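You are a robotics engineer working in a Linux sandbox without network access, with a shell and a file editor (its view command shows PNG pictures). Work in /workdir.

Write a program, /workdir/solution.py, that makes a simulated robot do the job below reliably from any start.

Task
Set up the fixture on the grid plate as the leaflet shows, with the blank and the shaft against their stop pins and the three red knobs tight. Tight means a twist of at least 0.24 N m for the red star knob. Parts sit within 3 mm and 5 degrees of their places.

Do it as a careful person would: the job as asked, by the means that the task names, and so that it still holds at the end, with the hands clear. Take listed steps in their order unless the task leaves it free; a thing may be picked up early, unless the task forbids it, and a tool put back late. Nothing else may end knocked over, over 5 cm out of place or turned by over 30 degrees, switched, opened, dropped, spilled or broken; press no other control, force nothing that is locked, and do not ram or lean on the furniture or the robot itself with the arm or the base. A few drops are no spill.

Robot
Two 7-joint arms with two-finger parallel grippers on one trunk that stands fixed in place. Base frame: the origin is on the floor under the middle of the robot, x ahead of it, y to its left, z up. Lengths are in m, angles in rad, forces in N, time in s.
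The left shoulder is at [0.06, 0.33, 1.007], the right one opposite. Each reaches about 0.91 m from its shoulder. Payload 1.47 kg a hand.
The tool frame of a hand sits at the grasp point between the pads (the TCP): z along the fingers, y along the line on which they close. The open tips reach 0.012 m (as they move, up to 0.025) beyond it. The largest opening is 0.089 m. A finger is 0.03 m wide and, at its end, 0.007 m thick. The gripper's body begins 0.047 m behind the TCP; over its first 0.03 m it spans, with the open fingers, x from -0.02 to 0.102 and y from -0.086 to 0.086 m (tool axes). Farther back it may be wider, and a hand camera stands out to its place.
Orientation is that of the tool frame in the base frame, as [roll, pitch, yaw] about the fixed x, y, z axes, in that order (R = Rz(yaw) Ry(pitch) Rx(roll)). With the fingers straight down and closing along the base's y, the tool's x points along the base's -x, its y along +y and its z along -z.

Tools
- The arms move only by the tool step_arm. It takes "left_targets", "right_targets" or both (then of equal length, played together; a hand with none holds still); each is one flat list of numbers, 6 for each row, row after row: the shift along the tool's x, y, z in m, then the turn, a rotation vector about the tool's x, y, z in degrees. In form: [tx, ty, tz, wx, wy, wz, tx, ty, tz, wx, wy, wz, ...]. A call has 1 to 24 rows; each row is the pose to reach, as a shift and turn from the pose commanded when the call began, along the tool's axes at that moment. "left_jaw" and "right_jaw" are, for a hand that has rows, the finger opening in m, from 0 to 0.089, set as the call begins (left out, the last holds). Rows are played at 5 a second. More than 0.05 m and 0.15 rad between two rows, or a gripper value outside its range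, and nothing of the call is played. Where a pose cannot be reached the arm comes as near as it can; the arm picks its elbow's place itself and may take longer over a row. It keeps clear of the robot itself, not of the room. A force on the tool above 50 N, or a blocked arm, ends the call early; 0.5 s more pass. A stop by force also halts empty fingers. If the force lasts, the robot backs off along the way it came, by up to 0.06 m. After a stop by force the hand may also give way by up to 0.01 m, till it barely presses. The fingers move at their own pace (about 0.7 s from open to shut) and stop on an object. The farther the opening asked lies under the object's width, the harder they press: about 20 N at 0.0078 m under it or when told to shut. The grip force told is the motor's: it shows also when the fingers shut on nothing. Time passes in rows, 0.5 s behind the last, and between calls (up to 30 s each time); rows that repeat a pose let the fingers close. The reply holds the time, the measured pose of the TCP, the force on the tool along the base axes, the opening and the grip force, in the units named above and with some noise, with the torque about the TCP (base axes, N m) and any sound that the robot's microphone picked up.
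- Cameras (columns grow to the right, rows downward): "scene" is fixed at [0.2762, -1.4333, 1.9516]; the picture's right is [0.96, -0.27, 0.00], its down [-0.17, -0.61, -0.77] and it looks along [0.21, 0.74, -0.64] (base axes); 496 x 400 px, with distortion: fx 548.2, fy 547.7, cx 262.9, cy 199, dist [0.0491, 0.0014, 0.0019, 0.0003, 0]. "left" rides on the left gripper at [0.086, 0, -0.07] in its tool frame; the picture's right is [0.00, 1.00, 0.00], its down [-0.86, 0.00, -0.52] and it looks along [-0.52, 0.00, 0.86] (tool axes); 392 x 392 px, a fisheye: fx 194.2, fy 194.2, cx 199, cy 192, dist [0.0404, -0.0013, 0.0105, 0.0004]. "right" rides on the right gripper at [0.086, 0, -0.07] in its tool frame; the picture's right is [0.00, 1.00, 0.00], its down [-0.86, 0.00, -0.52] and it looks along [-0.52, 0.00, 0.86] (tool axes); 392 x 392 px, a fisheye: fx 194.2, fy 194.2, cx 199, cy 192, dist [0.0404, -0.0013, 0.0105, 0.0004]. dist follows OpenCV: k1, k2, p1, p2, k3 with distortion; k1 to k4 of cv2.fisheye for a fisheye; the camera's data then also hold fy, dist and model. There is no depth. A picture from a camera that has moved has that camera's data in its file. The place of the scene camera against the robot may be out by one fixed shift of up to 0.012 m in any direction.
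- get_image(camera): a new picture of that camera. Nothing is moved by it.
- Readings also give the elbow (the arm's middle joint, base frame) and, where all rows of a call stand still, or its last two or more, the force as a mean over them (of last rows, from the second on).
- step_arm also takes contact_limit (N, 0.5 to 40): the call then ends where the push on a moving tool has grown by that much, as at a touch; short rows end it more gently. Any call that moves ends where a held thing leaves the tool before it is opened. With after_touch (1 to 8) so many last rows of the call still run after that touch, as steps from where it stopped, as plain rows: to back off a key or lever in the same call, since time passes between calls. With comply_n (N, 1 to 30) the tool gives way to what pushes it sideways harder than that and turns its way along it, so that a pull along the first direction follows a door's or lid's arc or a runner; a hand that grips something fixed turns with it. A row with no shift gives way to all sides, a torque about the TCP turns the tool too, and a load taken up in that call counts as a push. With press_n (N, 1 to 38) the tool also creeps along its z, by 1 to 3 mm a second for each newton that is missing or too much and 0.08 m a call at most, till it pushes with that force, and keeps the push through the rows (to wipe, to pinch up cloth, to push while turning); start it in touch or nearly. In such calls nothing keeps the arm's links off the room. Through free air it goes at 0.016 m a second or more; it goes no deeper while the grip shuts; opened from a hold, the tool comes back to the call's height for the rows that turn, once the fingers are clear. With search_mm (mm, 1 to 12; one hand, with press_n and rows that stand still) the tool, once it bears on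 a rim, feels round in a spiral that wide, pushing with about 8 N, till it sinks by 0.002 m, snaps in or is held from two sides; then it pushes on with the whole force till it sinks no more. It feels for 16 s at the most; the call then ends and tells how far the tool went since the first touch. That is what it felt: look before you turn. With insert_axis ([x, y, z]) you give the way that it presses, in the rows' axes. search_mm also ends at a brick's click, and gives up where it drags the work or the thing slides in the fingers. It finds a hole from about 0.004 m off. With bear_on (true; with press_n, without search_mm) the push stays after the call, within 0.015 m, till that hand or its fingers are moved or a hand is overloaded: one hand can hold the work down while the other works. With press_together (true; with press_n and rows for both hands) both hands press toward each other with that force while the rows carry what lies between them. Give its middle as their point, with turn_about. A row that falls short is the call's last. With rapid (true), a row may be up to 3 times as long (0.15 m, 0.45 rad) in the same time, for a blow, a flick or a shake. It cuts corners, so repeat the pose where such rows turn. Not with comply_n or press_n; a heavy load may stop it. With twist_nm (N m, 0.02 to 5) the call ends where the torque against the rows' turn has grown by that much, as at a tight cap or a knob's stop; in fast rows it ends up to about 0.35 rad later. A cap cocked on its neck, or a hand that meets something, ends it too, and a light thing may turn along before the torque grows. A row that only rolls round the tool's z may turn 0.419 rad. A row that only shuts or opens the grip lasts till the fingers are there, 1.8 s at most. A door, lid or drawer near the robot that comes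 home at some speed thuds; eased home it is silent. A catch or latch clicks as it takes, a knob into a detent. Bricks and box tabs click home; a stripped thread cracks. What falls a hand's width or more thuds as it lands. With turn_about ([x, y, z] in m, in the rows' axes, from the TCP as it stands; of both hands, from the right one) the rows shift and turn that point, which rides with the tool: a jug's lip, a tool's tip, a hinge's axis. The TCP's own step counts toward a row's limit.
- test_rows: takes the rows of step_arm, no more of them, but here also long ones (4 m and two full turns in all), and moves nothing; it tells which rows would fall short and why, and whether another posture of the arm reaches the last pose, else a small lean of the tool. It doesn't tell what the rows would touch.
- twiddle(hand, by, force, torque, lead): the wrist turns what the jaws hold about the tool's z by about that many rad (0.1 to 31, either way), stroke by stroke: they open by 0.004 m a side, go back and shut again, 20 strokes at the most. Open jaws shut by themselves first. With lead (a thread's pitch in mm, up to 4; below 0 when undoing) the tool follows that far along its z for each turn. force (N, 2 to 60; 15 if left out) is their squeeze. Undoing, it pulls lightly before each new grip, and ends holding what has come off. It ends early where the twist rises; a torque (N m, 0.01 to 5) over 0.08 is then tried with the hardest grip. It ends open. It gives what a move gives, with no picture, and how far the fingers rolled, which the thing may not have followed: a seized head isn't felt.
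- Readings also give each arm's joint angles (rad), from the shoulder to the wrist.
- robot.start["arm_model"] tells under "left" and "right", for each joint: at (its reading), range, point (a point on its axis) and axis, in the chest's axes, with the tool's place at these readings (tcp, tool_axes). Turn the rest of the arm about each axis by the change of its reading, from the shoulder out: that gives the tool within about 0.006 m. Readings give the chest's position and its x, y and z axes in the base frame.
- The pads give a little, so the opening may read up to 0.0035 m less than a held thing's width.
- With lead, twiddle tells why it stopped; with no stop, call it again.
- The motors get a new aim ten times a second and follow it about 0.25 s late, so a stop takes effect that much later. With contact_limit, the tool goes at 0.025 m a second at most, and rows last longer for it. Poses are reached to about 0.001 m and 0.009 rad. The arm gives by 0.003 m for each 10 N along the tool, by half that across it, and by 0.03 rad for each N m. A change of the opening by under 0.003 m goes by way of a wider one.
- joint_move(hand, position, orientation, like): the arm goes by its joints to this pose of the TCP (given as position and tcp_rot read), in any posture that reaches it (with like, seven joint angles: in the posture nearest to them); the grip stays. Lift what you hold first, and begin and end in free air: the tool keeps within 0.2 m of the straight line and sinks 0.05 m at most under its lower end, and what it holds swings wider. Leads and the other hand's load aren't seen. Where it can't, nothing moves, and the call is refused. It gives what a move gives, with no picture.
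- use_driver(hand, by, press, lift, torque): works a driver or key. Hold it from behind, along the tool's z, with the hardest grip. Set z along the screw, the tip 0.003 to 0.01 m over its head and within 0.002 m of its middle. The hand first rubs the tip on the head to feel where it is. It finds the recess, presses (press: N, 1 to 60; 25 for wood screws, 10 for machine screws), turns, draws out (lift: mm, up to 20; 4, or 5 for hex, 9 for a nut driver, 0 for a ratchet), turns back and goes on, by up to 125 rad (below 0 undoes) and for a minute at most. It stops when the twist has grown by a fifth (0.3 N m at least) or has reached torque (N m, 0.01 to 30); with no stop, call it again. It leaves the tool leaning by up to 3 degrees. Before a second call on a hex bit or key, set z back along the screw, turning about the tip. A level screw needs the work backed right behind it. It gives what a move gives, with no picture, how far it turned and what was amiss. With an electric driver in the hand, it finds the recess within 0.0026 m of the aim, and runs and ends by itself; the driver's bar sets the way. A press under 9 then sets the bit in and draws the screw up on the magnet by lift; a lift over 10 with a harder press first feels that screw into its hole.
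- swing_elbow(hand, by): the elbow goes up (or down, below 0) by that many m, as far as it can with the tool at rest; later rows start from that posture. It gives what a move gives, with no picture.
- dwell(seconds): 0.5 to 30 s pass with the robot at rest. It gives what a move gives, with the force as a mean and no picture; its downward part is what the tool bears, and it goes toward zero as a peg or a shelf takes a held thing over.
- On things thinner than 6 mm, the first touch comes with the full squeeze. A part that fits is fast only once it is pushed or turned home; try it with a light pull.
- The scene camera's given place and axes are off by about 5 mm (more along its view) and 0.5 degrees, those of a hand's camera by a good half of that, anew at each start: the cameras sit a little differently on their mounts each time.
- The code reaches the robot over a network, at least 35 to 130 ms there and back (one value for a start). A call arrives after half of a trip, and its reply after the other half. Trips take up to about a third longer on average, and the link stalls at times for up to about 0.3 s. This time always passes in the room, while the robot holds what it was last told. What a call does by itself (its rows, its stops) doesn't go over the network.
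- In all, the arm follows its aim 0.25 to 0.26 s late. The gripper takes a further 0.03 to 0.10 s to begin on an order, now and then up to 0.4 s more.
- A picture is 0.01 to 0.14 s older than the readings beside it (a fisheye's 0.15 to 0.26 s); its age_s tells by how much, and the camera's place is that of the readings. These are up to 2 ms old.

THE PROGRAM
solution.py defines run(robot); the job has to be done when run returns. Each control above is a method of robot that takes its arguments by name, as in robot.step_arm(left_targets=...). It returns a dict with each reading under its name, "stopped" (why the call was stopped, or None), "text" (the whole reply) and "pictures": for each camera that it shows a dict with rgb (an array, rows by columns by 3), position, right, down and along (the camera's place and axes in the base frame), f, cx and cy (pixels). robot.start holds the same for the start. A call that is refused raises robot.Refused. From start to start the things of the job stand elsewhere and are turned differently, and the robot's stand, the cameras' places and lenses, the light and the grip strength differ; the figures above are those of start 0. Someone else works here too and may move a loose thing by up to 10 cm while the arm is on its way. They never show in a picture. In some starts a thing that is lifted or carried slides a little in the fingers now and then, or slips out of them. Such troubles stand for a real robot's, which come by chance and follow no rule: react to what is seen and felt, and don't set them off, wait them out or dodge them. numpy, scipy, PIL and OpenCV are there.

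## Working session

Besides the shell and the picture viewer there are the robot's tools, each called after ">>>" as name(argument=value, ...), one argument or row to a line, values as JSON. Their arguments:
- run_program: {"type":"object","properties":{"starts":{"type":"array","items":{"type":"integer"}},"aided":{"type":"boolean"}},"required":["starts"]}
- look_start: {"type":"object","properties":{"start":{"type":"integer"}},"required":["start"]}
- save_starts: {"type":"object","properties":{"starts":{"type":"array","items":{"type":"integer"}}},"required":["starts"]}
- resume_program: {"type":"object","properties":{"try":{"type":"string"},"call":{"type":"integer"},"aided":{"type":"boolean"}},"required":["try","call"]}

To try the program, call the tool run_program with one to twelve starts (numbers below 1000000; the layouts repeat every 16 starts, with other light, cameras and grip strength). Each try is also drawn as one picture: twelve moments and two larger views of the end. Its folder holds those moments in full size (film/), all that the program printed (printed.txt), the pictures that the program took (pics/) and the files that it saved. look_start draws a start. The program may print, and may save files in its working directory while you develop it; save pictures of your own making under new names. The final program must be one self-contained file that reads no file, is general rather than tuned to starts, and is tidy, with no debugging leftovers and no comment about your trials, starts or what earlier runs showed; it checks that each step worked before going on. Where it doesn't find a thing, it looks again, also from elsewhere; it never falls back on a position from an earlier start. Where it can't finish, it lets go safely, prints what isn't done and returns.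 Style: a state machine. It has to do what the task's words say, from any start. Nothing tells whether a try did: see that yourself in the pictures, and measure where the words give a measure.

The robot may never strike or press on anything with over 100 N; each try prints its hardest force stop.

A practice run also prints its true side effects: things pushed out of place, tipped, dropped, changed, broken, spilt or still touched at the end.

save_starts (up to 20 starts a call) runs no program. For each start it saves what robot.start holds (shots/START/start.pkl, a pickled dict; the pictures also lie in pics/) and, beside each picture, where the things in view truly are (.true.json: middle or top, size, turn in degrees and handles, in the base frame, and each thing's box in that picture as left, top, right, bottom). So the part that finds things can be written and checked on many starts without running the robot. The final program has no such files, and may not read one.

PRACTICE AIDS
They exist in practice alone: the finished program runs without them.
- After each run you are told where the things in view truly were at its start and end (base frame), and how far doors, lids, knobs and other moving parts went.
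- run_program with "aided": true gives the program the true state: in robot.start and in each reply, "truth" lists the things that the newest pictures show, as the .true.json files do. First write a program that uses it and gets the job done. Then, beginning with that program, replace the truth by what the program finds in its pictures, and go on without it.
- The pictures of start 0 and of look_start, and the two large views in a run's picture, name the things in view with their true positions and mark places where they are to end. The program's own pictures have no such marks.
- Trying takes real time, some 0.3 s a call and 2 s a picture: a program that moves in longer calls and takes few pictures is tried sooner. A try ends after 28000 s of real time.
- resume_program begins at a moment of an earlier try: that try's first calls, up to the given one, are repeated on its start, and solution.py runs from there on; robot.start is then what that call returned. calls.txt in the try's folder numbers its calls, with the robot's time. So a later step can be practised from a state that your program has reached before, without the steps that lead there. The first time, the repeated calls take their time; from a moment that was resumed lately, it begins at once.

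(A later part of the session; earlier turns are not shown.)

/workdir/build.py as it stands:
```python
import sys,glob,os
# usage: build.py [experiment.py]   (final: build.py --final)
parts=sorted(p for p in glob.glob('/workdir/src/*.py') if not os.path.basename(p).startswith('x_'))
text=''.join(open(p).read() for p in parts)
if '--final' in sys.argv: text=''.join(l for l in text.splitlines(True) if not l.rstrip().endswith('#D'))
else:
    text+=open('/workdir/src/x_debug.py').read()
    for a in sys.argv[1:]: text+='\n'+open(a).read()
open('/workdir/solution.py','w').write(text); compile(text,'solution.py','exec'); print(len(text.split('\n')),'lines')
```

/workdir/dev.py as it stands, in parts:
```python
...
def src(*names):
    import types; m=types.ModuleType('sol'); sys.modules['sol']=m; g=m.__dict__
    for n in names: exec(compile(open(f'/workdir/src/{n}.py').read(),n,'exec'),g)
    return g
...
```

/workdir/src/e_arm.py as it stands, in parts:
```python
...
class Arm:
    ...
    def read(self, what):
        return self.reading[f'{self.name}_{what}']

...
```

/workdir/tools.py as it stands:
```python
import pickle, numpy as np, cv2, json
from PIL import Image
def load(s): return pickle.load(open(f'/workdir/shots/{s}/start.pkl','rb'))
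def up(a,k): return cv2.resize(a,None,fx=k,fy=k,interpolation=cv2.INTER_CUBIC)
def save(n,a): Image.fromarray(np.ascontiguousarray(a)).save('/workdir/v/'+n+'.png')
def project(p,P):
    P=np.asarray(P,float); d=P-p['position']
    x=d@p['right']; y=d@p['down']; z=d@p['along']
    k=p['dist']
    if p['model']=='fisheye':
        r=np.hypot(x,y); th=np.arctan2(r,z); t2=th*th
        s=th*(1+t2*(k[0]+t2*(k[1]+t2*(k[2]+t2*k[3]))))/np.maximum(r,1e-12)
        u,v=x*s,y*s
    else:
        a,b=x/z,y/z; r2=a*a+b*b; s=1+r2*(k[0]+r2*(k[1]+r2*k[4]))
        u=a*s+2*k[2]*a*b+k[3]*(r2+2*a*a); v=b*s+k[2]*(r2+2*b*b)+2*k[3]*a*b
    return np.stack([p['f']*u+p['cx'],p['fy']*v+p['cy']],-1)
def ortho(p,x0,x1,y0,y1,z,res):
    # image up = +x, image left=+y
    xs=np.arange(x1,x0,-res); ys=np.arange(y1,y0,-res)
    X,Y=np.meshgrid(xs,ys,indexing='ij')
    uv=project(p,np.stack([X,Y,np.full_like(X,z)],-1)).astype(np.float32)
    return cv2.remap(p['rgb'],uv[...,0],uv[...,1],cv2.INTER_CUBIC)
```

```bash
cd /workdir && cat src/d_parts.py
```

```text
# ---------------------------------------------------------------- the parts

PEG_LENGTH, PEG_RADIUS = 0.012, 0.005
STUD_HEIGHT, STUD_RADIUS = 0.068, 0.004
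CLAMP_LEVEL = 0.048
RACK_THICKNESS = 0.020
CRADLE_LEVEL = 0.008
GROOVE = 0.012
EDGE_SPACING = 0.002
X, Y = np.eye(3)[:2]


def grid(x, y, z, spacing):
    """Points that fill a box given by three ranges, any of which may be a single value."""
    axes = [np.linspace(min(r), max(r), int(np.ceil(np.ptp(r) / spacing)) + 1) for r in (x, y, z)]
    return np.stack(np.meshgrid(*axes), -1).reshape(-1, 3)


class Shape:
    """A rigid thing as it shows in pictures: edges (each between two faces), round barrels, and paint."""

    def __init__(self):
        self.edges = np.zeros((0, 4, 3))
        self.barrels, self.paints = [], []
        self.eave = None

    def _add(self, points, tangents, face_a, face_b):
        rows = np.stack(np.broadcast_arrays(points, tangents, face_a, face_b), 1)
        self.edges = np.vstack([self.edges, rows])
        return self

    def line(self, a, b, face_a, face_b):
        a, b = np.asarray(a, float), np.asarray(b, float)
        count = max(2, int(np.linalg.norm(b - a) / EDGE_SPACING))
        share = (np.arange(count)[:, None] + 0.5) / count
        return self._add(a + share * (b - a), unit(b - a), unit(face_a), unit(face_b))

    def prism(self, profile, half, axes):
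        """A counter-clockwise profile in the first two of the axes, drawn out along the third."""
        axes = np.array(axes, float)
        corners = np.array(profile) @ axes[:2]
        sides = [np.array([q[1] - p[1], p[0] - q[0]]) @ axes[:2] for p, q in zip(profile, profile[1:] + profile[:1])]
        for k, corner in enumerate(corners):
            self.line(corner - half * axes[2], corner + half * axes[2], sides[k - 1], sides[k])
            for end in (axes[2], -axes[2]):
                self.line(corner + half * end, corners[(k + 1) % len(corners)] + half * end, sides[k], end)
        return self

    def box(self, half_x, half_y, height):
        return self.prism([(-half_x, 0), (half_x, 0), (half_x, height), (-half_x, height)], half_y, [X, UP, Y])

    def ring(self, radius, z, cap=0, bore=False, frame=Pose()):
        """A circle round the frame's z: the rim of a cap (+1 top, -1 bottom), a bore, or a painted line."""
        points, tangents = circle((0, 0, z), radius, max(16, int(2 * np.pi * radius / EDGE_SPACING)))
        outward = np.cross(tangents, UP) @ frame.R.T
        face = cap * frame.R[:, 2] if cap else outward
        return self._add(frame(points), tangents @ frame.R.T, face if bore else outward, face)

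    def cylinder(self, radius, low, high, frame=Pose(), top=True):
        self.barrels.append((frame, radius, low, high))
        self.ring(radius, low, cap=-1, frame=frame)
        return self.ring(radius, high, cap=1, frame=frame) if top else self

    def overhang(self, z, half_x, half_y):
        """The underside of the body, which hides from above what stands out below it."""
        self.eave = (z, half_x, half_y)
        return self

    def paint(self, colour, points, normals=None):
        """Points that show in a colour: on a face with these normals, or, without any, from all sides."""
        self.paints.append((colour, points, None if normals is None else np.broadcast_to(normals, points.shape)))
        return self

    def paint_band(self, colour, radius, z):
        points, tangents = circle((0, 0, z), radius, 24)
        return self.paint(colour, points, np.cross(tangents, UP))

    def paint_cap(self, colour, radius, z, cap):
        return self.paint(colour, circle((0, 0, z), radius, 16)[0], cap * UP)

    def surface(self):
        """Points on the edges and the barrels."""
        hoops = [frame(circle(z * UP, radius, 18)[0]) for frame, radius, low, high in self.barrels
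                 for z in np.arange(low, high, 0.004)]
        return np.vstack([self.edges[:, 0], *hoops])

    def _exposed(self, points, eye):
        if self.eave is None or eye[2] <= self.eave[0]:
            return np.ones(len(points), bool)
        z, *half = self.eave
        crossing = points + (eye - points) * ((z - points[:, [2]]) / (eye[2] - points[:, [2]] + 1e-9))
        return (points[:, 2] > z - 1e-6) | (np.sum((crossing[:, :2] / half) ** 2, 1) > 1.1)

    def outline(self, pose, eye):
        """Points and tangents (base frame) of the edges that face the eye."""
        eye = pose.inv()(eye)
        sight = unit(eye - self.edges[:, 0])
        facing = np.maximum(np.sum(sight * self.edges[:, 2], 1), np.sum(sight * self.edges[:, 3], 1)) > 0.05
        points, tangents = [self.edges[facing, 0]], [self.edges[facing, 1]]
        for frame, radius, low, high in self.barrels:
            x, y, _ = frame.inv()(eye)
            if np.hypot(x, y) > 1.5 * radius:
                z = np.arange(low + EDGE_SPACING / 2, high, EDGE_SPACING)
                for angle in np.arctan2(y, x) + np.array([-1, 1]) * np.arccos(radius / np.hypot(x, y)):
                    points.append(frame(np.outer(z, UP) + radius * np.array([np.cos(angle), np.sin(angle), 0])))
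                    tangents.append(np.tile(frame.R[:, 2], (len(z), 1)))
        points, tangents = np.vstack(points), np.vstack(tangents)
        keep = self._exposed(points, eye)
        return pose(points[keep]), tangents[keep] @ pose.R.T

    def patches(self, pose, eye):
        """The painted points (base frame) that face the eye: (colour, points)."""
        eye = pose.inv()(eye)
        for colour, points, normals in self.paints:
            keep = self._exposed(points, eye)
            if normals is not None:
                keep &= np.sum(unit(eye - points) * normals, 1) > 0.45
            if keep.any():
                yield colour, pose(points[keep])


class Kind:
    """A kind of part, lying one way. Its origin is in the middle of the face that it stands on.

    low and high bound its body; period is the turn about z after which it looks the same (0: any).
    """

    def __init__(self, name, shape, low, high, period, pegs=(), frame=Pose(), upright=None):
        self.name, self.shape, self.period, self.frame = name, shape, period, frame
        self.low, self.high = np.array(low), np.array(high)
        self.middle = (self.low + self.high)[2] / 2
        self.pegs = pegs
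        for peg in pegs:
            shape.cylinder(PEG_RADIUS, -PEG_LENGTH, 0, Pose(peg), top=False).overhang(0, *self.high[:2])
        self.points = frame(shape.surface())
        self.upright, self.fallen = upright or self, []

    def may_fall(self, *ways, middle=None):
        """Adds ways to lie: (side that is down, side ahead, period).

        The side ahead is the one to roll it onto next, on the way to standing upright.
        """
        self.middle = middle or self.middle
        for down, ahead, period in ways:
            R = np.array([ahead, np.cross(ahead, down), -down])
            middle, points = R @ (self.middle * UP), self.points @ R.T
            frame = Pose(-np.r_[middle[:2], points[:, 2].min()], R)
            points = frame(self.points)
            fallen = Kind(self.name, self.shape, points.min(0), points.max(0), period, frame=frame, upright=self)
            fallen.middle = frame(self.middle * UP)[2]
            self.fallen.append(fallen)
        return self

    def outline(self, pose, eye):
        return self.shape.outline(pose * self.frame, eye)

    def patches(self, pose, eye):
        return self.shape.patches(pose * self.frame, eye)


ON_SIDE, ON_HEAD = (X, -UP, 360), (UP, X, 0)


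def banded(name, radius, height, metal, colour, band):
    shape = Shape().cylinder(radius, 0, height - 0.0015, top=False).ring(radius - 0.0003, height - 0.0015, cap=1)
    shape.ring(radius, band[0]).ring(radius, band[1]).paint_band(colour, radius, np.mean(band))
    shape.paint_cap(metal, 0.5 * radius, height, 1).paint_cap(metal, 0.8 * radius, 0, -1)
    if band[0] > 0.010:
        shape.paint_band(metal, radius, band[0] / 2)
    kind = Kind(name, shape, (-radius, -radius, 0), (radius, radius, height), 0, [(0, 0, 0)])
    return kind.may_fall(ON_SIDE, ON_HEAD)


PAD = banded('rest pad', 0.012, 0.012, 'black', 'red', (0.003, 0.009))
PIN = banded('stop pin', 0.008, 0.028, 'grey', 'blue', (0.0208, 0.025))
POST = banded('heel post', 0.009, 0.048, 'black', 'yellow', (0.036, 0.043))
VEE = Kind('vee block',
           Shape().prism([(-0.038, 0), (0.038, 0), (0.038, 0.0275), (0.016, 0.0275), (0, GROOVE), (-0.016, 0.0275),
                          (-0.038, 0.0275)], 0.010, [Y, UP, X])
           .paint('black', grid((-0.007, 0.007), (-0.034, 0.034), (0.004, 0.009), 0.005)),
           (-0.010, -0.038, 0), (0.010, 0.038, 0.028), 180, [(0, -PITCH, 0), (0, PITCH, 0)]
           ).may_fall(ON_SIDE, (UP, X, 180), (Y, -UP, 360))
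BLANK = Kind('blank', Shape().box(0.050, 0.028, 0.036).paint('grey', grid((-0.046, 0.046), (-0.024, 0.024), (0.018,), 0.008)),
             (-0.050, -0.028, 0), (0.050, 0.028, 0.036), 180).may_fall((Y, X, 180), (X, -UP, 180))
SHAFT = Kind('shaft', Shape().cylinder(0.015, -0.070, 0.070, Pose(0.015 * UP, turn(np.pi / 2 * Y)))
             .paint('grey', grid((-0.066, 0.066), (-0.008, 0.008), (0.015,), 0.008)),
             (-0.070, -0.015, 0), (0.070, 0.015, 0.030), 180)
STRAP = Kind('strap clamp',
             Shape().prism([(-0.040, 0), (0.036, 0), (0.036, 0.005), (0.016, 0.012), (-0.040, 0.012)], 0.012, [X, UP, Y])
             .ring(0.004, 0.012, cap=1, bore=True).ring(0.004, 0, cap=-1, bore=True)
             .line((0.016, -0.012, 0), (0.016, 0.012, 0), -UP, -UP)
             .paint('steel', grid((-0.036, 0.032), (-0.008, 0.008), (0.003,), 0.016)),
             (-0.040, -0.012, 0), (0.036, 0.012, 0.012), 360
             ).may_fall((UP, -X, 360), (-X, -UP, 360), (Y, -X, 360), (-Y, -X, 360))
KNOB = Kind('star knob',
            Shape().cylinder(0.0172, 0.008, 0.021).cylinder(0.009, 0, 0.008, top=False).overhang(0.008, 0.017, 0.017)
            .ring(0.004, 0.022, cap=1, bore=True).ring(0.004, 0, cap=-1, bore=True)
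            .paint_band('red', 0.016, 0.015).paint_cap('red', 0.007, 0.022, 1).paint_cap('red', 0.013, 0.008, -1)
            .paint_band('yellow', 0.009, 0.003).paint_cap('yellow', 0.0065, 0, -1),
            (-0.018, -0.018, 0), (0.018, 0.018, 0.022), 0).may_fall(ON_SIDE, ON_HEAD, middle=0.015)


def block(name, half_x, half_y, height):
    return Kind(name, Shape().box(half_x, half_y, height), (-half_x, -half_y, 0), (half_x, half_y, height), 180)


RACK = block('rack', 0.082, 0.1237, RACK_THICKNESS)
CRADLE = block('cradle', 0.080, 0.025, 0.012)
PLATE = block('plate', *PLATE_HALF, PLATE_THICKNESS)
PLATE_CLAMP = block('plate clamp', 0.012, 0.011, 0.013)
BENCH = Kind('bench', Shape(), (-1, -1, -0.02), (1, 1, 0), 180)
STUD = Kind('stud', Shape(), (-STUD_RADIUS, -STUD_RADIUS, 0), (STUD_RADIUS, STUD_RADIUS, STUD_HEIGHT), 0)
FLOORS = (BENCH, PLATE, RACK, CRADLE)
RACK_SLOTS = ([(PAD, (-0.0582, y)) for y in (0.102, 0.051, 0.0)] + [(PIN, (-0.0582, y)) for y in (-0.051, -0.102)]
              + [(PIN, (0.0, y)) for y in (0.102, 0.051)] + [(POST, (0.0, y)) for y in (0.0, -0.051, -0.102)]
              + [(VEE, (0.0595, y)) for y in (0.060, -0.060)])


class Thing:
    """A part, or something in the way, where it was last seen."""

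    def __init__(self, kind, pose):
        self.kind, self.pose = kind, pose
        self.centre = pose(kind.middle * UP)
        self.corners = pose(box_corners(kind.low, kind.high))
        self.top = self.corners[:, 2].max()

    def gap(self, points, height_scale=1.0):
        """How far points are from the thing and the space under it (negative inside)."""
        low, high = self.kind.low, self.kind.high
        local = self.pose.inv()(points)
        rounding = 0.0 if self.kind.period else high[0]
        outside = np.abs(local[:, :2] - (low + high)[:2] / 2) - (high - low)[:2] / 2 + rounding
        beside = np.hypot(*np.maximum(outside, 0).T) + np.minimum(outside.max(1), 0) - rounding
        top = np.minimum(high[2], GROOVE + np.abs(local[:, 1])) if self.kind is VEE else high[2]
        above = height_scale * (local[:, 2] - top)
        return np.hypot(np.maximum(beside, 0), np.maximum(above, 0)) + np.minimum(np.maximum(beside, above), 0)


# ---------------------------------------------------------------- finding parts in pictures

SLIDE = np.eye(6)[[0, 1]]
SLIDE_AND_TURN = np.eye(6)[[0, 1, 5]]
ALL_BUT_ROLL = np.eye(6)[[0, 1, 2, 4, 5]]
ALL_WAYS = np.eye(6)


def distinct(view, points, tangents):
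    """Which outline points a picture can tell apart: of edges that run together in it, the nearest."""
    uv = view.project(points)
    along = unit(view.project(points + 2e-4 * tangents) - uv)
    depth = np.linalg.norm(points - view.camera.p, axis=1)
    together = (cdist(uv, uv) < 2.8) & (np.abs(along @ along.T) > 0.8)
    return ~np.any(together & (depth[:, None] - depth > 0.0025), 1)


def fit(kind, pose, views, freedoms=None, reaches=(4, 2.5, 1.5, 1.5), floor=-np.inf):
    """Moves the pose along the freedoms (rows: shift, turn) till its outline lies on the pictures' edges.

    Edges under the level `floor` are left out. Returns the pose and the share of its outline that
    the pictures bear out.
    """
    if freedoms is None:
        freedoms = SLIDE_AND_TURN if kind.period else SLIDE
    support = 0.0
    for reach in reaches:
        slopes, offsets, weights, shown = [], [], [], 0
        for view in views:
            points, tangents = kind.outline(pose, view.camera.p)
            keep = view.sees(view.project(points)) & (points[:, 2] > floor + 0.001)
            points, tangents = points[keep], tangents[keep]
            if not len(points):
                continue
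            keep = distinct(view, points, tangents)
            points, tangents = points[keep], tangents[keep]
            found, across, weight = find_edges(view, points, tangents, reach)
            uv = view.project(points)
            moved = [points + 1e-4 * (f[:3] + np.cross(f[3:], points - pose.p)) for f in freedoms]
            slopes.append(np.column_stack([np.sum((view.project(m) - uv) * across, 1) / 1e-4 for m in moved]))
            offsets.append(np.sum((found - uv) * across, 1))
            weights.append(weight)
            shown += len(points)
        if shown < 12:
            return pose, 0.0
        slopes, offsets, weights = np.vstack(slopes), np.concatenate(offsets), np.concatenate(weights)
        stiffness = np.diag([0.3 / 0.003 ** 2 if np.any(f[:3]) else 0.3 / 0.1 ** 2 for f in freedoms])
        step = np.zeros(len(freedoms))
        for _ in range(6):
            w = weights / (1 + ((offsets - slopes @ step) / (reach / 3)) ** 2)
            step = np.linalg.solve((slopes.T * w) @ slopes + stiffness, (slopes.T * w) @ offsets)
        twist = step @ freedoms
        pose = pose.turned(twist[3:]).shifted(twist[:3])
        support = np.sum(weights * (np.abs(offsets - slopes @ step) < 1.0)) / shown
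    return pose, support


def likeness(kind, pose, views):
    """How well the pictures show a kind's colours at a pose, from 0 to 1; each colour counts alike."""
    shares = {}
    for view in views:
        for colour, points in kind.patches(pose, view.camera.p):
            uv = view.project(points)
            shares.setdefault(colour, []).extend(colourfulness(sample(view.rgb, uv[view.sees(uv)]), colour))
    means = [np.mean(values) for values in shares.values() if len(values) > 2]
    return np.mean(means) if means else 0.0


class Chart:
    """Some pictures laid onto one level: their edges, with the direction as a doubled angle, and their colours."""

    CELL = 0.0015

    def __init__(self, views, level, low, high, colours):
        self.x, self.y = (np.arange(a, b, self.CELL) for a, b in zip(low, high))
        total, count = 0, 0
        for view in views:
            rgb, seen = view.from_above(self.x, self.y, level)
            soft = cv2.GaussianBlur(np.sqrt(rgb + 0.05), (0, 0), 0.7)
            dx, dy = (cv2.Sobel(soft, cv2.CV_32F, *order) / 8 for order in ((0, 1), (1, 0)))
            xx, xy, yy = (np.mean(a * b, -1) for a, b in ((dx, dx), (dx, dy), (dy, dy)))
            edges = np.dstack([xx - yy, 2 * xy]) / (xx + yy + 0.012 ** 2)[..., None]
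            seen = cv2.erode(seen.astype(np.uint8), np.ones((5, 5), np.uint8))[..., None]
            total = total + np.dstack([edges, *(colourfulness(rgb, colour) for colour in colours)]) * seen
            count = count + seen
        self.layers = cv2.split((total / np.maximum(count, 1)).astype(np.float32))

    def match(self, layer, points, weights):
        """For each place of the chart, the weighted mean of a layer at points relative to that place."""
        size = int(np.abs(points[:, :2]).max() / self.CELL) + 2
        kernel = np.zeros((2 * size + 1, 2 * size + 1), np.float32)
        np.add.at(kernel, tuple((np.round(points[:, :2] / self.CELL).astype(int) + size).T), weights / len(points))
        return cv2.filter2D(self.layers[layer], -1, kernel, borderType=cv2.BORDER_CONSTANT)


def hunt(kind, level, views, low, high, count):
    """The likeliest poses of a kind that stands on a level within a rectangle: (score, pose)."""
    points, tangents = kind.outline(Pose(), 5 * UP)
    keep = (np.abs(tangents[:, 2]) < 0.8) & (points[:, 2] > np.median(points[:, 2]) - 0.009)
    points, tangents = points[keep], tangents[keep]
    patches = list(kind.patches(Pose(), 5 * UP))
    margin = np.abs(points[:, :2]).max()
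    chart = Chart(views, level + np.median(points[:, 2]), np.array(low[:2]) - margin, np.array(high[:2]) + margin,
                  [colour for colour, _ in patches])
    x, y = np.meshgrid(chart.x, chart.y, indexing='ij')
    best, best_yaw = np.full(x.shape, -1.0), np.zeros(x.shape)
    for yaw in np.arange(0, kind.period or 1, np.clip(np.degrees(0.0035 / margin), 2, 10)):
        R = yawed(yaw).T
        tx, ty = unit((tangents @ R)[:, :2]).T
        score = chart.match(0, points @ R, ty * ty - tx * tx) + chart.match(1, points @ R, -2 * tx * ty)
        if patches:
            paint = np.mean([chart.match(2 + k, spots @ R, 1.0) for k, (_, spots) in enumerate(patches)], 0)
            score = 0.65 * score + 0.35 * paint
        best_yaw[score > best] = yaw
        best = np.maximum(best, score)
    best[(x < low[0]) | (x > high[0]) | (y < low[1]) | (y > high[1])] = -1
    found = []
    while len(found) < count and best.max() > 0:
        at = np.unravel_index(best.argmax(), best.shape)
        found.append((best[at], flat(x[at], y[at], level, best_yaw[at])))
        best[np.hypot(x - x[at], y - y[at]) < 0.012] = -1
    return found


def implausibility(thing, things):
    """A loss of merit for a thing that would hang in the air or reach into other things."""
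    points = thing.pose(thing.kind.points)
    body = points[(thing.pose * thing.kind.frame).inv()(points)[:, 2] > -1e-6]
    hanging = min(other.gap(points).min() for other in things) - CRADLE_LEVEL * (thing.kind is SHAFT)
    sunk = -min(other.gap(body).min() for other in things if other.kind is not CRADLE)
    return 25 * np.clip(max(hanging, sunk) - 0.003, 0, 0.005)


def appraise(thing, views, things, freedoms=None, reaches=(4, 2.5, 1.5, 1.5)):
    """A thing fitted to the pictures, with a merit that is near 1 if it is really there: (merit, Thing)."""
    pose, support = fit(thing.kind, thing.pose, views, freedoms, reaches)
    thing = Thing(thing.kind, pose)
    thing.note = (support, likeness(thing.kind, pose, views), implausibility(thing, things))  #D
    paint = min(likeness(thing.kind, pose, views), support + 0.35)
    return 0.6 * support + 0.4 * paint - implausibility(thing, things), thing


def best_first(rated):
    return sorted(rated, key=lambda item: -item[0])


def rests(kind, floor):
    """The ways and levels in which a kind may come to rest on a floor."""
    if kind.pegs:
        yield kind, floor.top + PEG_LENGTH
    if kind is SHAFT and floor.kind is BENCH:
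        yield kind, floor.top + CRADLE_LEVEL
    if not kind.pegs or floor.kind in (PLATE, RACK):
        yield kind, floor.top
    for way in kind.fallen:
        yield way, floor.top


def seek(kind, views, low, high, things, likely=(), fallen=True):
    """Where within a rectangle, apart from the known things, a part of a kind may be and how it lies.

    The likely things are tried as well. Returns (merit, Thing) for places that differ, best first.
    """
    solid = [other for other in things if other.kind is kind or other.kind not in FLOORS + (STUD,)]

    def is_new(thing):
        return all(other.gap(thing.centre[None])[0] > (0.002 if other.kind is kind else -0.002) for other in solid)

    guesses = list(likely)
    for floor in (thing for thing in things if thing.kind in FLOORS + (BLANK,)):
        a = np.maximum(low[:2], floor.corners.min(0)[:2] - 0.01)
        b = np.minimum(high[:2], floor.corners.max(0)[:2] + 0.01)
        for way, level in rests(kind, floor):
            if np.all(a < b) and (fallen or way is kind):
                guesses += list(filter(is_new, (Thing(way, pose) for _, pose in hunt(way, level, views, a, b, 12))))[:5]
    rated = []
    for _, guess in best_first(appraise(guess, views, things, reaches=(4, 2)) for guess in guesses)[:7]:
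        turns = [yaw for yaw in (0, -2, 2, 180) if abs(yaw) < max(guess.kind.period, 1)]
        merit, level = best_first(appraise(Thing(guess.kind, guess.pose * flat(0, 0, 0, yaw)), views, things)
                                  for yaw in turns)[0]
        rated.append((merit, level))
        if fallen:
            merit, leaning = appraise(level, views, things, ALL_WAYS, (5, 4, 3, 2.5, 1.5, 1.5))
            rated.append((merit - 0.05, leaning))
    seek.rated = best_first(rated)  #D
    found = []
    for merit, thing in best_first(rated):
        if is_new(thing) and all(other.gap(thing.centre[None])[0] > 0.002 for _, other in found):
            found.append((merit, thing))
    return found
```

```bash
cd /workdir; ls -la /tmp/a.txt /tmp/b.txt; cat /tmp/a.txt | head; time timeout 200 python3 t19.py 0
```

```text
-rw-r--r-- 1 agent agent 0 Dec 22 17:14 /tmp/a.txt
-rw-r--r-- 1 agent agent 0 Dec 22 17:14 /tmp/b.txt
real	0m0.439s
user	0m0.582s
sys	0m0.042s
```

```bash
cd /workdir && python3 - <<'EOF'
t=open('dev.py').read()
t=t.replace("import types; m=types.ModuleType('sol'); sys.modules['sol']=m; g=m.__dict__","g={}")
open('dev.py','w').write(t)
EOF
(timeout 550 python3 t19.py 0 1 2 3 4 5 6 7 > /tmp/a.txt 2>&1 & timeout 550 python3 t19.py 8 9 10 11 12 13 14 15 > /tmp/b.txt 2>&1; wait); cat /tmp/a.txt /tmp/b.txt
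```

```text
0 pad:inse:l0.2/t20(0s) pad:inse:r0.2/t20(0s) pad:inse:l0.8/t8(1s) pin:inse:r0.2/t25(0s) pin:inse:r0.8/t40(0s) pin:inse:l0.5/t35(1s) pin:inse:l0.5/t35(1s) post:inse:l1.0/t40(1s) post:inse:r0.4/t15(0s) post:inse:l0.0/t-0(0s) block:inse:l4.3/t35(0s)RELAY block:inse:r2.4/t8(0s) block:inse:l0.4/t35(0s) shaft:lay_:r3.0/t30(0s) blank:lay_:r0.4/t35(0s) clamp:slip:r2.1/t35(0s) clamp:slip:r0.9/t20(0s) clamp:slip:l0.2/t20(0s) knob:scre:r1.7/t40(1s) knob:scre:r0.9/t-0(0s) knob:scre:r0.9/t-0(0s)
1 pad:inse:l0.2/t20(0s) pad:inse:r0.3/t30(0s) pad:inse:l0.8/t8(1s) pin:inse:r0.2/t25(0s) pin:inse:r0.8/t40(0s) pin:inse:l0.5/t35(1s) pin:inse:l0.5/t35(1s) post:inse:l1.0/t40(0s) post:inse:r0.7/t40(1s) post:inse:l0.0/t-0(0s) block:inse:l4.3/t35(0s)RELAY block:inse:r2.4/t8(0s) block:inse:l0.4/t35(0s) shaft:lay_:r2.7/t15(0s) blank:lay_:r0.4/t35(0s) clamp:slip:r1.8/t35(0s) clamp:slip:r1.0/t20(0s) clamp:slip:l0.4/t25(0s) knob:scre:r1.7/t40(1s) knob:scre:r0.9/t-0(0s) knob:scre:r0.9/t-0(0s)
2 pad:inse:l0.2/t20(0s) pad:inse:r0.3/t35(0s) pad:inse:l0.8/t8(1s) pin:inse:r0.2/t25(0s) pin:inse:r0.8/t40(1s) pin:inse:l0.5/t35(1s) pin:inse:l0.5/t35(1s) post:inse:l1.0/t40(0s) post:inse:r0.7/t45(1s) post:inse:l0.0/t-0(0s) block:inse:l4.3/t35(0s)RELAY block:inse:r2.4/t8(0s) block:inse:l0.5/t35(0s) shaft:lay_:r2.7/t15(0s) blank:lay_:r0.4/t35(0s) clamp:slip:r1.9/t35(0s) clamp:slip:r0.9/t20(0s) clamp:slip:r0.7/t15(0s) knob:scre:r1.7/t40(1s) knob:scre:r0.9/t-0(0s) knob:scre:r0.9/t-0(0s)
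3 pad:inse:l0.2/t20(0s) pad:inse:l0.6/t30(1s) pad:inse:l0.8/t8(1s) pin:inse:r0.2/t25(0s) pin:inse:r0.8/t40(1s) pin:inse:l0.5/t35(1s) pin:inse:l0.5/t35(1s) post:inse:l1.0/t40(0s) post:inse:r0.6/t25(0s) post:inse:l0.0/t-0(0s) block:inse:l4.3/t35(0s)RELAY block:inse:r2.4/t8(0s) block:inse:l0.4/t35(0s) shaft:lay_:r2.8/t15(0s) blank:lay_:r0.4/t35(0s) clamp:slip:r2.0/t35(0s) clamp:slip:r0.9/t20(0s) clamp:slip:r0.6/t15(0s) knob:scre:r1.7/t40(1s) knob:scre:r0.9/t-0(0s) knob:scre:r0.9/t-0(0s)
4 pad:inse:l0.2/t20(0s) pad:inse:r0.3/t30(0s) pad:inse:l0.8/t8(1s) pin:inse:r0.2/t25(0s) pin:inse:r0.8/t40(0s) pin:inse:l0.5/t35(1s) pin:inse:l0.5/t35(1s) post:inse:l1.0/t40(0s) post:inse:r0.6/t30(1s) post:inse:l0.0/t-0(0s) block:inse:l4.3/t35(0s)RELAY block:inse:r2.4/t8(0s) block:inse:l0.4/t35(0s) shaft:lay_:r2.8/t15(0s) blank:lay_:r0.4/t35(0s) clamp:slip:r1.8/t35(0s) clamp:slip:r1.0/t20(0s) clamp:slip:r0.6/t15(0s) knob:scre:r1.7/t40(1s) knob:scre:r0.9/t-0(0s) knob:scre:r0.9/t-0(0s)
5 pad:inse:l0.2/t20(0s) pad:inse:l0.6/t30(1s) pad:inse:l0.8/t8(1s) pin:inse:r0.2/t25(0s) pin:inse:r0.8/t40(1s) pin:inse:l0.5/t35(1s) pin:inse:l0.5/t35(1s) post:inse:l1.0/t40(0s) post:inse:r0.7/t40(1s) post:inse:l0.0/t-0(0s) block:inse:l4.3/t35(0s)RELAY block:inse:r2.4/t8(0s) block:inse:l0.4/t35(0s) shaft:lay_:r2.7/t15(0s) blank:lay_:r0.4/t35(0s) clamp:slip:r2.1/t35(0s) clamp:slip:r1.0/t20(0s) clamp:slip:r0.7/t15(0s) knob:scre:r1.7/t40(1s) knob:scre:r0.9/t-0(0s) knob:scre:r0.9/t-0(1s)
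6 pad:inse:l0.2/t20(0s) pad:inse:r0.3/t25(0s) pad:inse:l0.8/t8(1s) pin:inse:r0.2/t25(0s) pin:inse:r0.8/t40(1s) pin:inse:l0.5/t35(1s) pin:inse:l0.5/t35(1s) post:inse:l1.0/t40(0s) post:inse:r0.7/t40(1s) post:inse:l0.0/t-0(0s) block:inse:l4.4/t35(0s)RELAY block:inse:r2.4/t8(0s) block:inse:l0.5/t35(0s) shaft:lay_:r2.8/t25(0s) blank:lay_:r1.0/t40(0s) clamp:slip:r2.0/t35(0s) clamp:slip:r1.0/t20(0s) clamp:slip:r0.7/t15(0s) knob:scre:r1.7/t40(1s) knob:scre:r0.9/t-0(0s) knob:scre:r0.9/t-0(0s)
7 pad:inse:l0.2/t20(0s) pad:inse:l0.6/t30(1s) pad:inse:l0.8/t8(1s) pin:inse:r0.2/t30(0s) pin:inse:r0.8/t40(0s) pin:inse:l0.5/t35(1s) pin:inse:l0.5/t35(1s) post:inse:l1.0/t40(0s) post:inse:r0.7/t40(1s) post:inse:l0.0/t-0(0s) block:inse:l4.3/t35(0s)RELAY block:inse:r2.4/t8(0s) block:inse:l0.4/t35(0s) shaft:lay_:r2.8/t15(0s) blank:lay_:r0.4/t35(0s) clamp:slip:r1.9/t35(0s) clamp:slip:r1.0/t20(0s) clamp:slip:r0.9/t15(0s) knob:scre:r1.7/t40(1s) knob:scre:r0.9/t-0(0s) knob:scre:r0.9/t-0(0s)
8 pad:inse:l0.2/t20(0s) pad:inse:r0.3/t35(0s) pad:inse:l0.8/t8(1s) pin:inse:r0.2/t25(0s) pin:inse:r0.8/t40(0s) pin:inse:l0.5/t35(1s) pin:inse:l0.5/t35(1s) post:inse:l1.0/t40(0s) post:inse:r0.7/t45(1s) post:inse:l0.0/t-0(0s) block:inse:l4.3/t35(0s)RELAY block:inse:r2.4/t8(0s) block:inse:l0.5/t35(0s) shaft:lay_:r3.2/t45(0s) blank:lay_:r0.4/t35(0s) clamp:slip:r2.0/t35(0s) clamp:slip:r1.0/t20(0s) clamp:slip:r0.7/t15(0s) knob:scre:r1.7/t40(1s) knob:scre:r0.9/t-0(0s) knob:scre:r0.9/t-0(0s)
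9 pad:inse:l0.2/t20(0s) pad:inse:r0.2/t25(0s) pad:inse:l0.8/t8(1s) pin:inse:r0.2/t25(0s) pin:inse:r0.8/t40(0s) pin:inse:l0.5/t35(1s) pin:inse:l0.5/t35(1s) post:inse:l1.0/t40(0s) post:inse:r0.6/t25(0s) post:inse:l0.0/t-0(0s) block:inse:l4.3/t35(0s)RELAY block:inse:r2.4/t8(0s) block:inse:l0.4/t35(0s) shaft:lay_:r3.0/t35(0s) blank:lay_:r0.4/t35(0s) clamp:slip:r2.1/t35(0s) clamp:slip:r0.9/t20(0s) clamp:slip:l0.4/t35(0s) knob:scre:r1.7/t40(1s) knob:scre:r0.9/t-0(0s) knob:scre:r0.9/t-0(0s)
10 pad:inse:l0.2/t20(0s) pad:inse:r0.6/t45(1s) pad:inse:l0.8/t8(1s) pin:inse:r0.2/t30(0s) pin:inse:r0.8/t40(1s) pin:inse:l0.5/t35(1s) pin:inse:l0.5/t35(1s) post:inse:l1.0/t40(0s) post:inse:r0.7/t45(1s) post:inse:l0.0/t-0(0s) block:inse:l4.3/t35(0s)RELAY block:inse:r2.4/t8(0s) block:inse:l0.4/t35(0s) shaft:lay_:r2.7/t15(0s) blank:lay_:r0.7/t35(0s) clamp:slip:r2.1/t35(0s) clamp:slip:r0.9/t20(0s) clamp:slip:r0.6/t15(0s) knob:scre:r1.7/t40(1s) knob:scre:r0.9/t-0(0s) knob:scre:r0.9/t-0(0s)
11 pad:inse:l0.2/t20(0s) pad:inse:r0.5/t40(0s) pad:inse:l0.8/t8(1s) pin:inse:r0.2/t25(0s) pin:inse:r0.8/t40(0s) pin:inse:l0.5/t35(1s) pin:inse:l0.5/t35(1s) post:inse:l1.0/t40(0s) post:inse:r0.6/t30(0s) post:inse:l0.0/t-0(0s) block:inse:l4.3/t35(0s)RELAY block:inse:r2.4/t8(0s) block:inse:l0.4/t35(0s) shaft:lay_:r2.9/t30(0s) blank:lay_:r0.4/t35(0s) clamp:slip:r2.2/t35(0s) clamp:slip:r0.9/t20(0s) clamp:slip:r0.6/t15(0s) knob:scre:r1.7/t40(1s) knob:scre:r0.9/t-0(0s) knob:scre:r0.9/t-0(0s)
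12 pad:inse:l0.2/t20(0s) pad:inse:l0.6/t30(1s) pad:inse:l0.8/t8(1s) pin:inse:r0.2/t25(0s) pin:inse:r0.8/t40(0s) pin:inse:l0.5/t35(1s) pin:inse:l0.5/t35(1s) post:inse:l1.0/t40(0s) post:inse:r0.9/t45(1s) post:inse:l0.0/t-0(0s) block:inse:l4.3/t35(0s)RELAY block:inse:r2.4/t8(0s) block:inse:l0.4/t35(0s) shaft:lay_:r2.7/t15(0s) blank:lay_:r0.4/t35(0s) clamp:slip:r1.8/t35(0s) clamp:slip:r0.9/t20(0s) clamp:slip:r1.0/t15(0s) knob:scre:r1.7/t40(1s) knob:scre:r0.9/t-0(0s) knob:scre:r0.9/t-0(0s)
13 pad:inse:l0.2/t20(0s) pad:inse:r0.4/t35(0s) pad:inse:l0.8/t8(1s) pin:inse:r0.2/t25(0s) pin:inse:r0.8/t40(1s) pin:inse:l0.5/t35(1s) pin:inse:l0.5/t35(1s) post:inse:l1.0/t40(0s) post:inse:r0.7/t40(1s) post:inse:l0.0/t-0(0s) block:inse:l4.3/t35(0s)RELAY block:inse:r2.4/t8(0s) block:inse:l0.4/t35(0s) shaft:lay_:r3.1/t35(0s) blank:lay_:r0.4/t35(0s) clamp:slip:r1.8/t35(0s) clamp:slip:r1.1/t20(0s) clamp:slip:r0.7/t15(0s) knob:scre:r1.7/t40(1s) knob:scre:r0.9/t-0(0s) knob:scre:r0.9/t-0(0s)
14 pad:inse:l0.2/t20(0s) pad:inse:r0.4/t30(0s) pad:inse:l0.8/t8(1s) pin:inse:r0.2/t25(0s) pin:inse:r0.8/t40(1s) pin:inse:l0.5/t35(1s) pin:inse:l0.5/t35(1s) post:inse:l1.0/t40(0s) post:inse:r0.7/t40(1s) post:inse:l0.0/t-0(0s) block:inse:l4.3/t35(0s)RELAY block:inse:r2.4/t8(0s) block:inse:l0.4/t35(0s) shaft:lay_:r3.0/t35(0s) blank:lay_:r0.4/t35(0s) clamp:slip:r2.5/t35(0s) clamp:slip:r2.9/t20(0s) clamp:slip:r0.7/t15(0s) knob:scre:r1.7/t40(1s) knob:scre:r0.9/t-0(0s) knob:scre:r0.9/t-0(0s)
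15 pad:inse:l0.2/t20(0s) pad:inse:r0.3/t30(0s) pad:inse:l0.8/t8(1s) pin:inse:r0.2/t25(0s) pin:inse:r0.8/t40(0s) pin:inse:l0.5/t35(1s) pin:inse:l0.5/t35(1s) post:inse:l1.0/t40(0s) post:inse:r0.6/t30(0s) post:inse:l0.0/t-0(0s) block:inse:l4.3/t35(0s)RELAY block:inse:r2.4/t8(0s) block:inse:l0.4/t35(0s) shaft:lay_:r4.6/t45(0s) blank:lay_:r0.4/t35(0s) clamp:slip:r1.9/t35(0s) clamp:slip:r0.9/t20(0s) clamp:slip:r0.9/t15(0s) knob:scre:r1.7/t40(1s) knob:scre:r0.9/t-0(0s) knob:scre:r0.9/t-0(0s)
```

```bash
cd /workdir && python3 build.py && rm -rf src_025 && cp -r src src_025
```

```text
2032 lines
```

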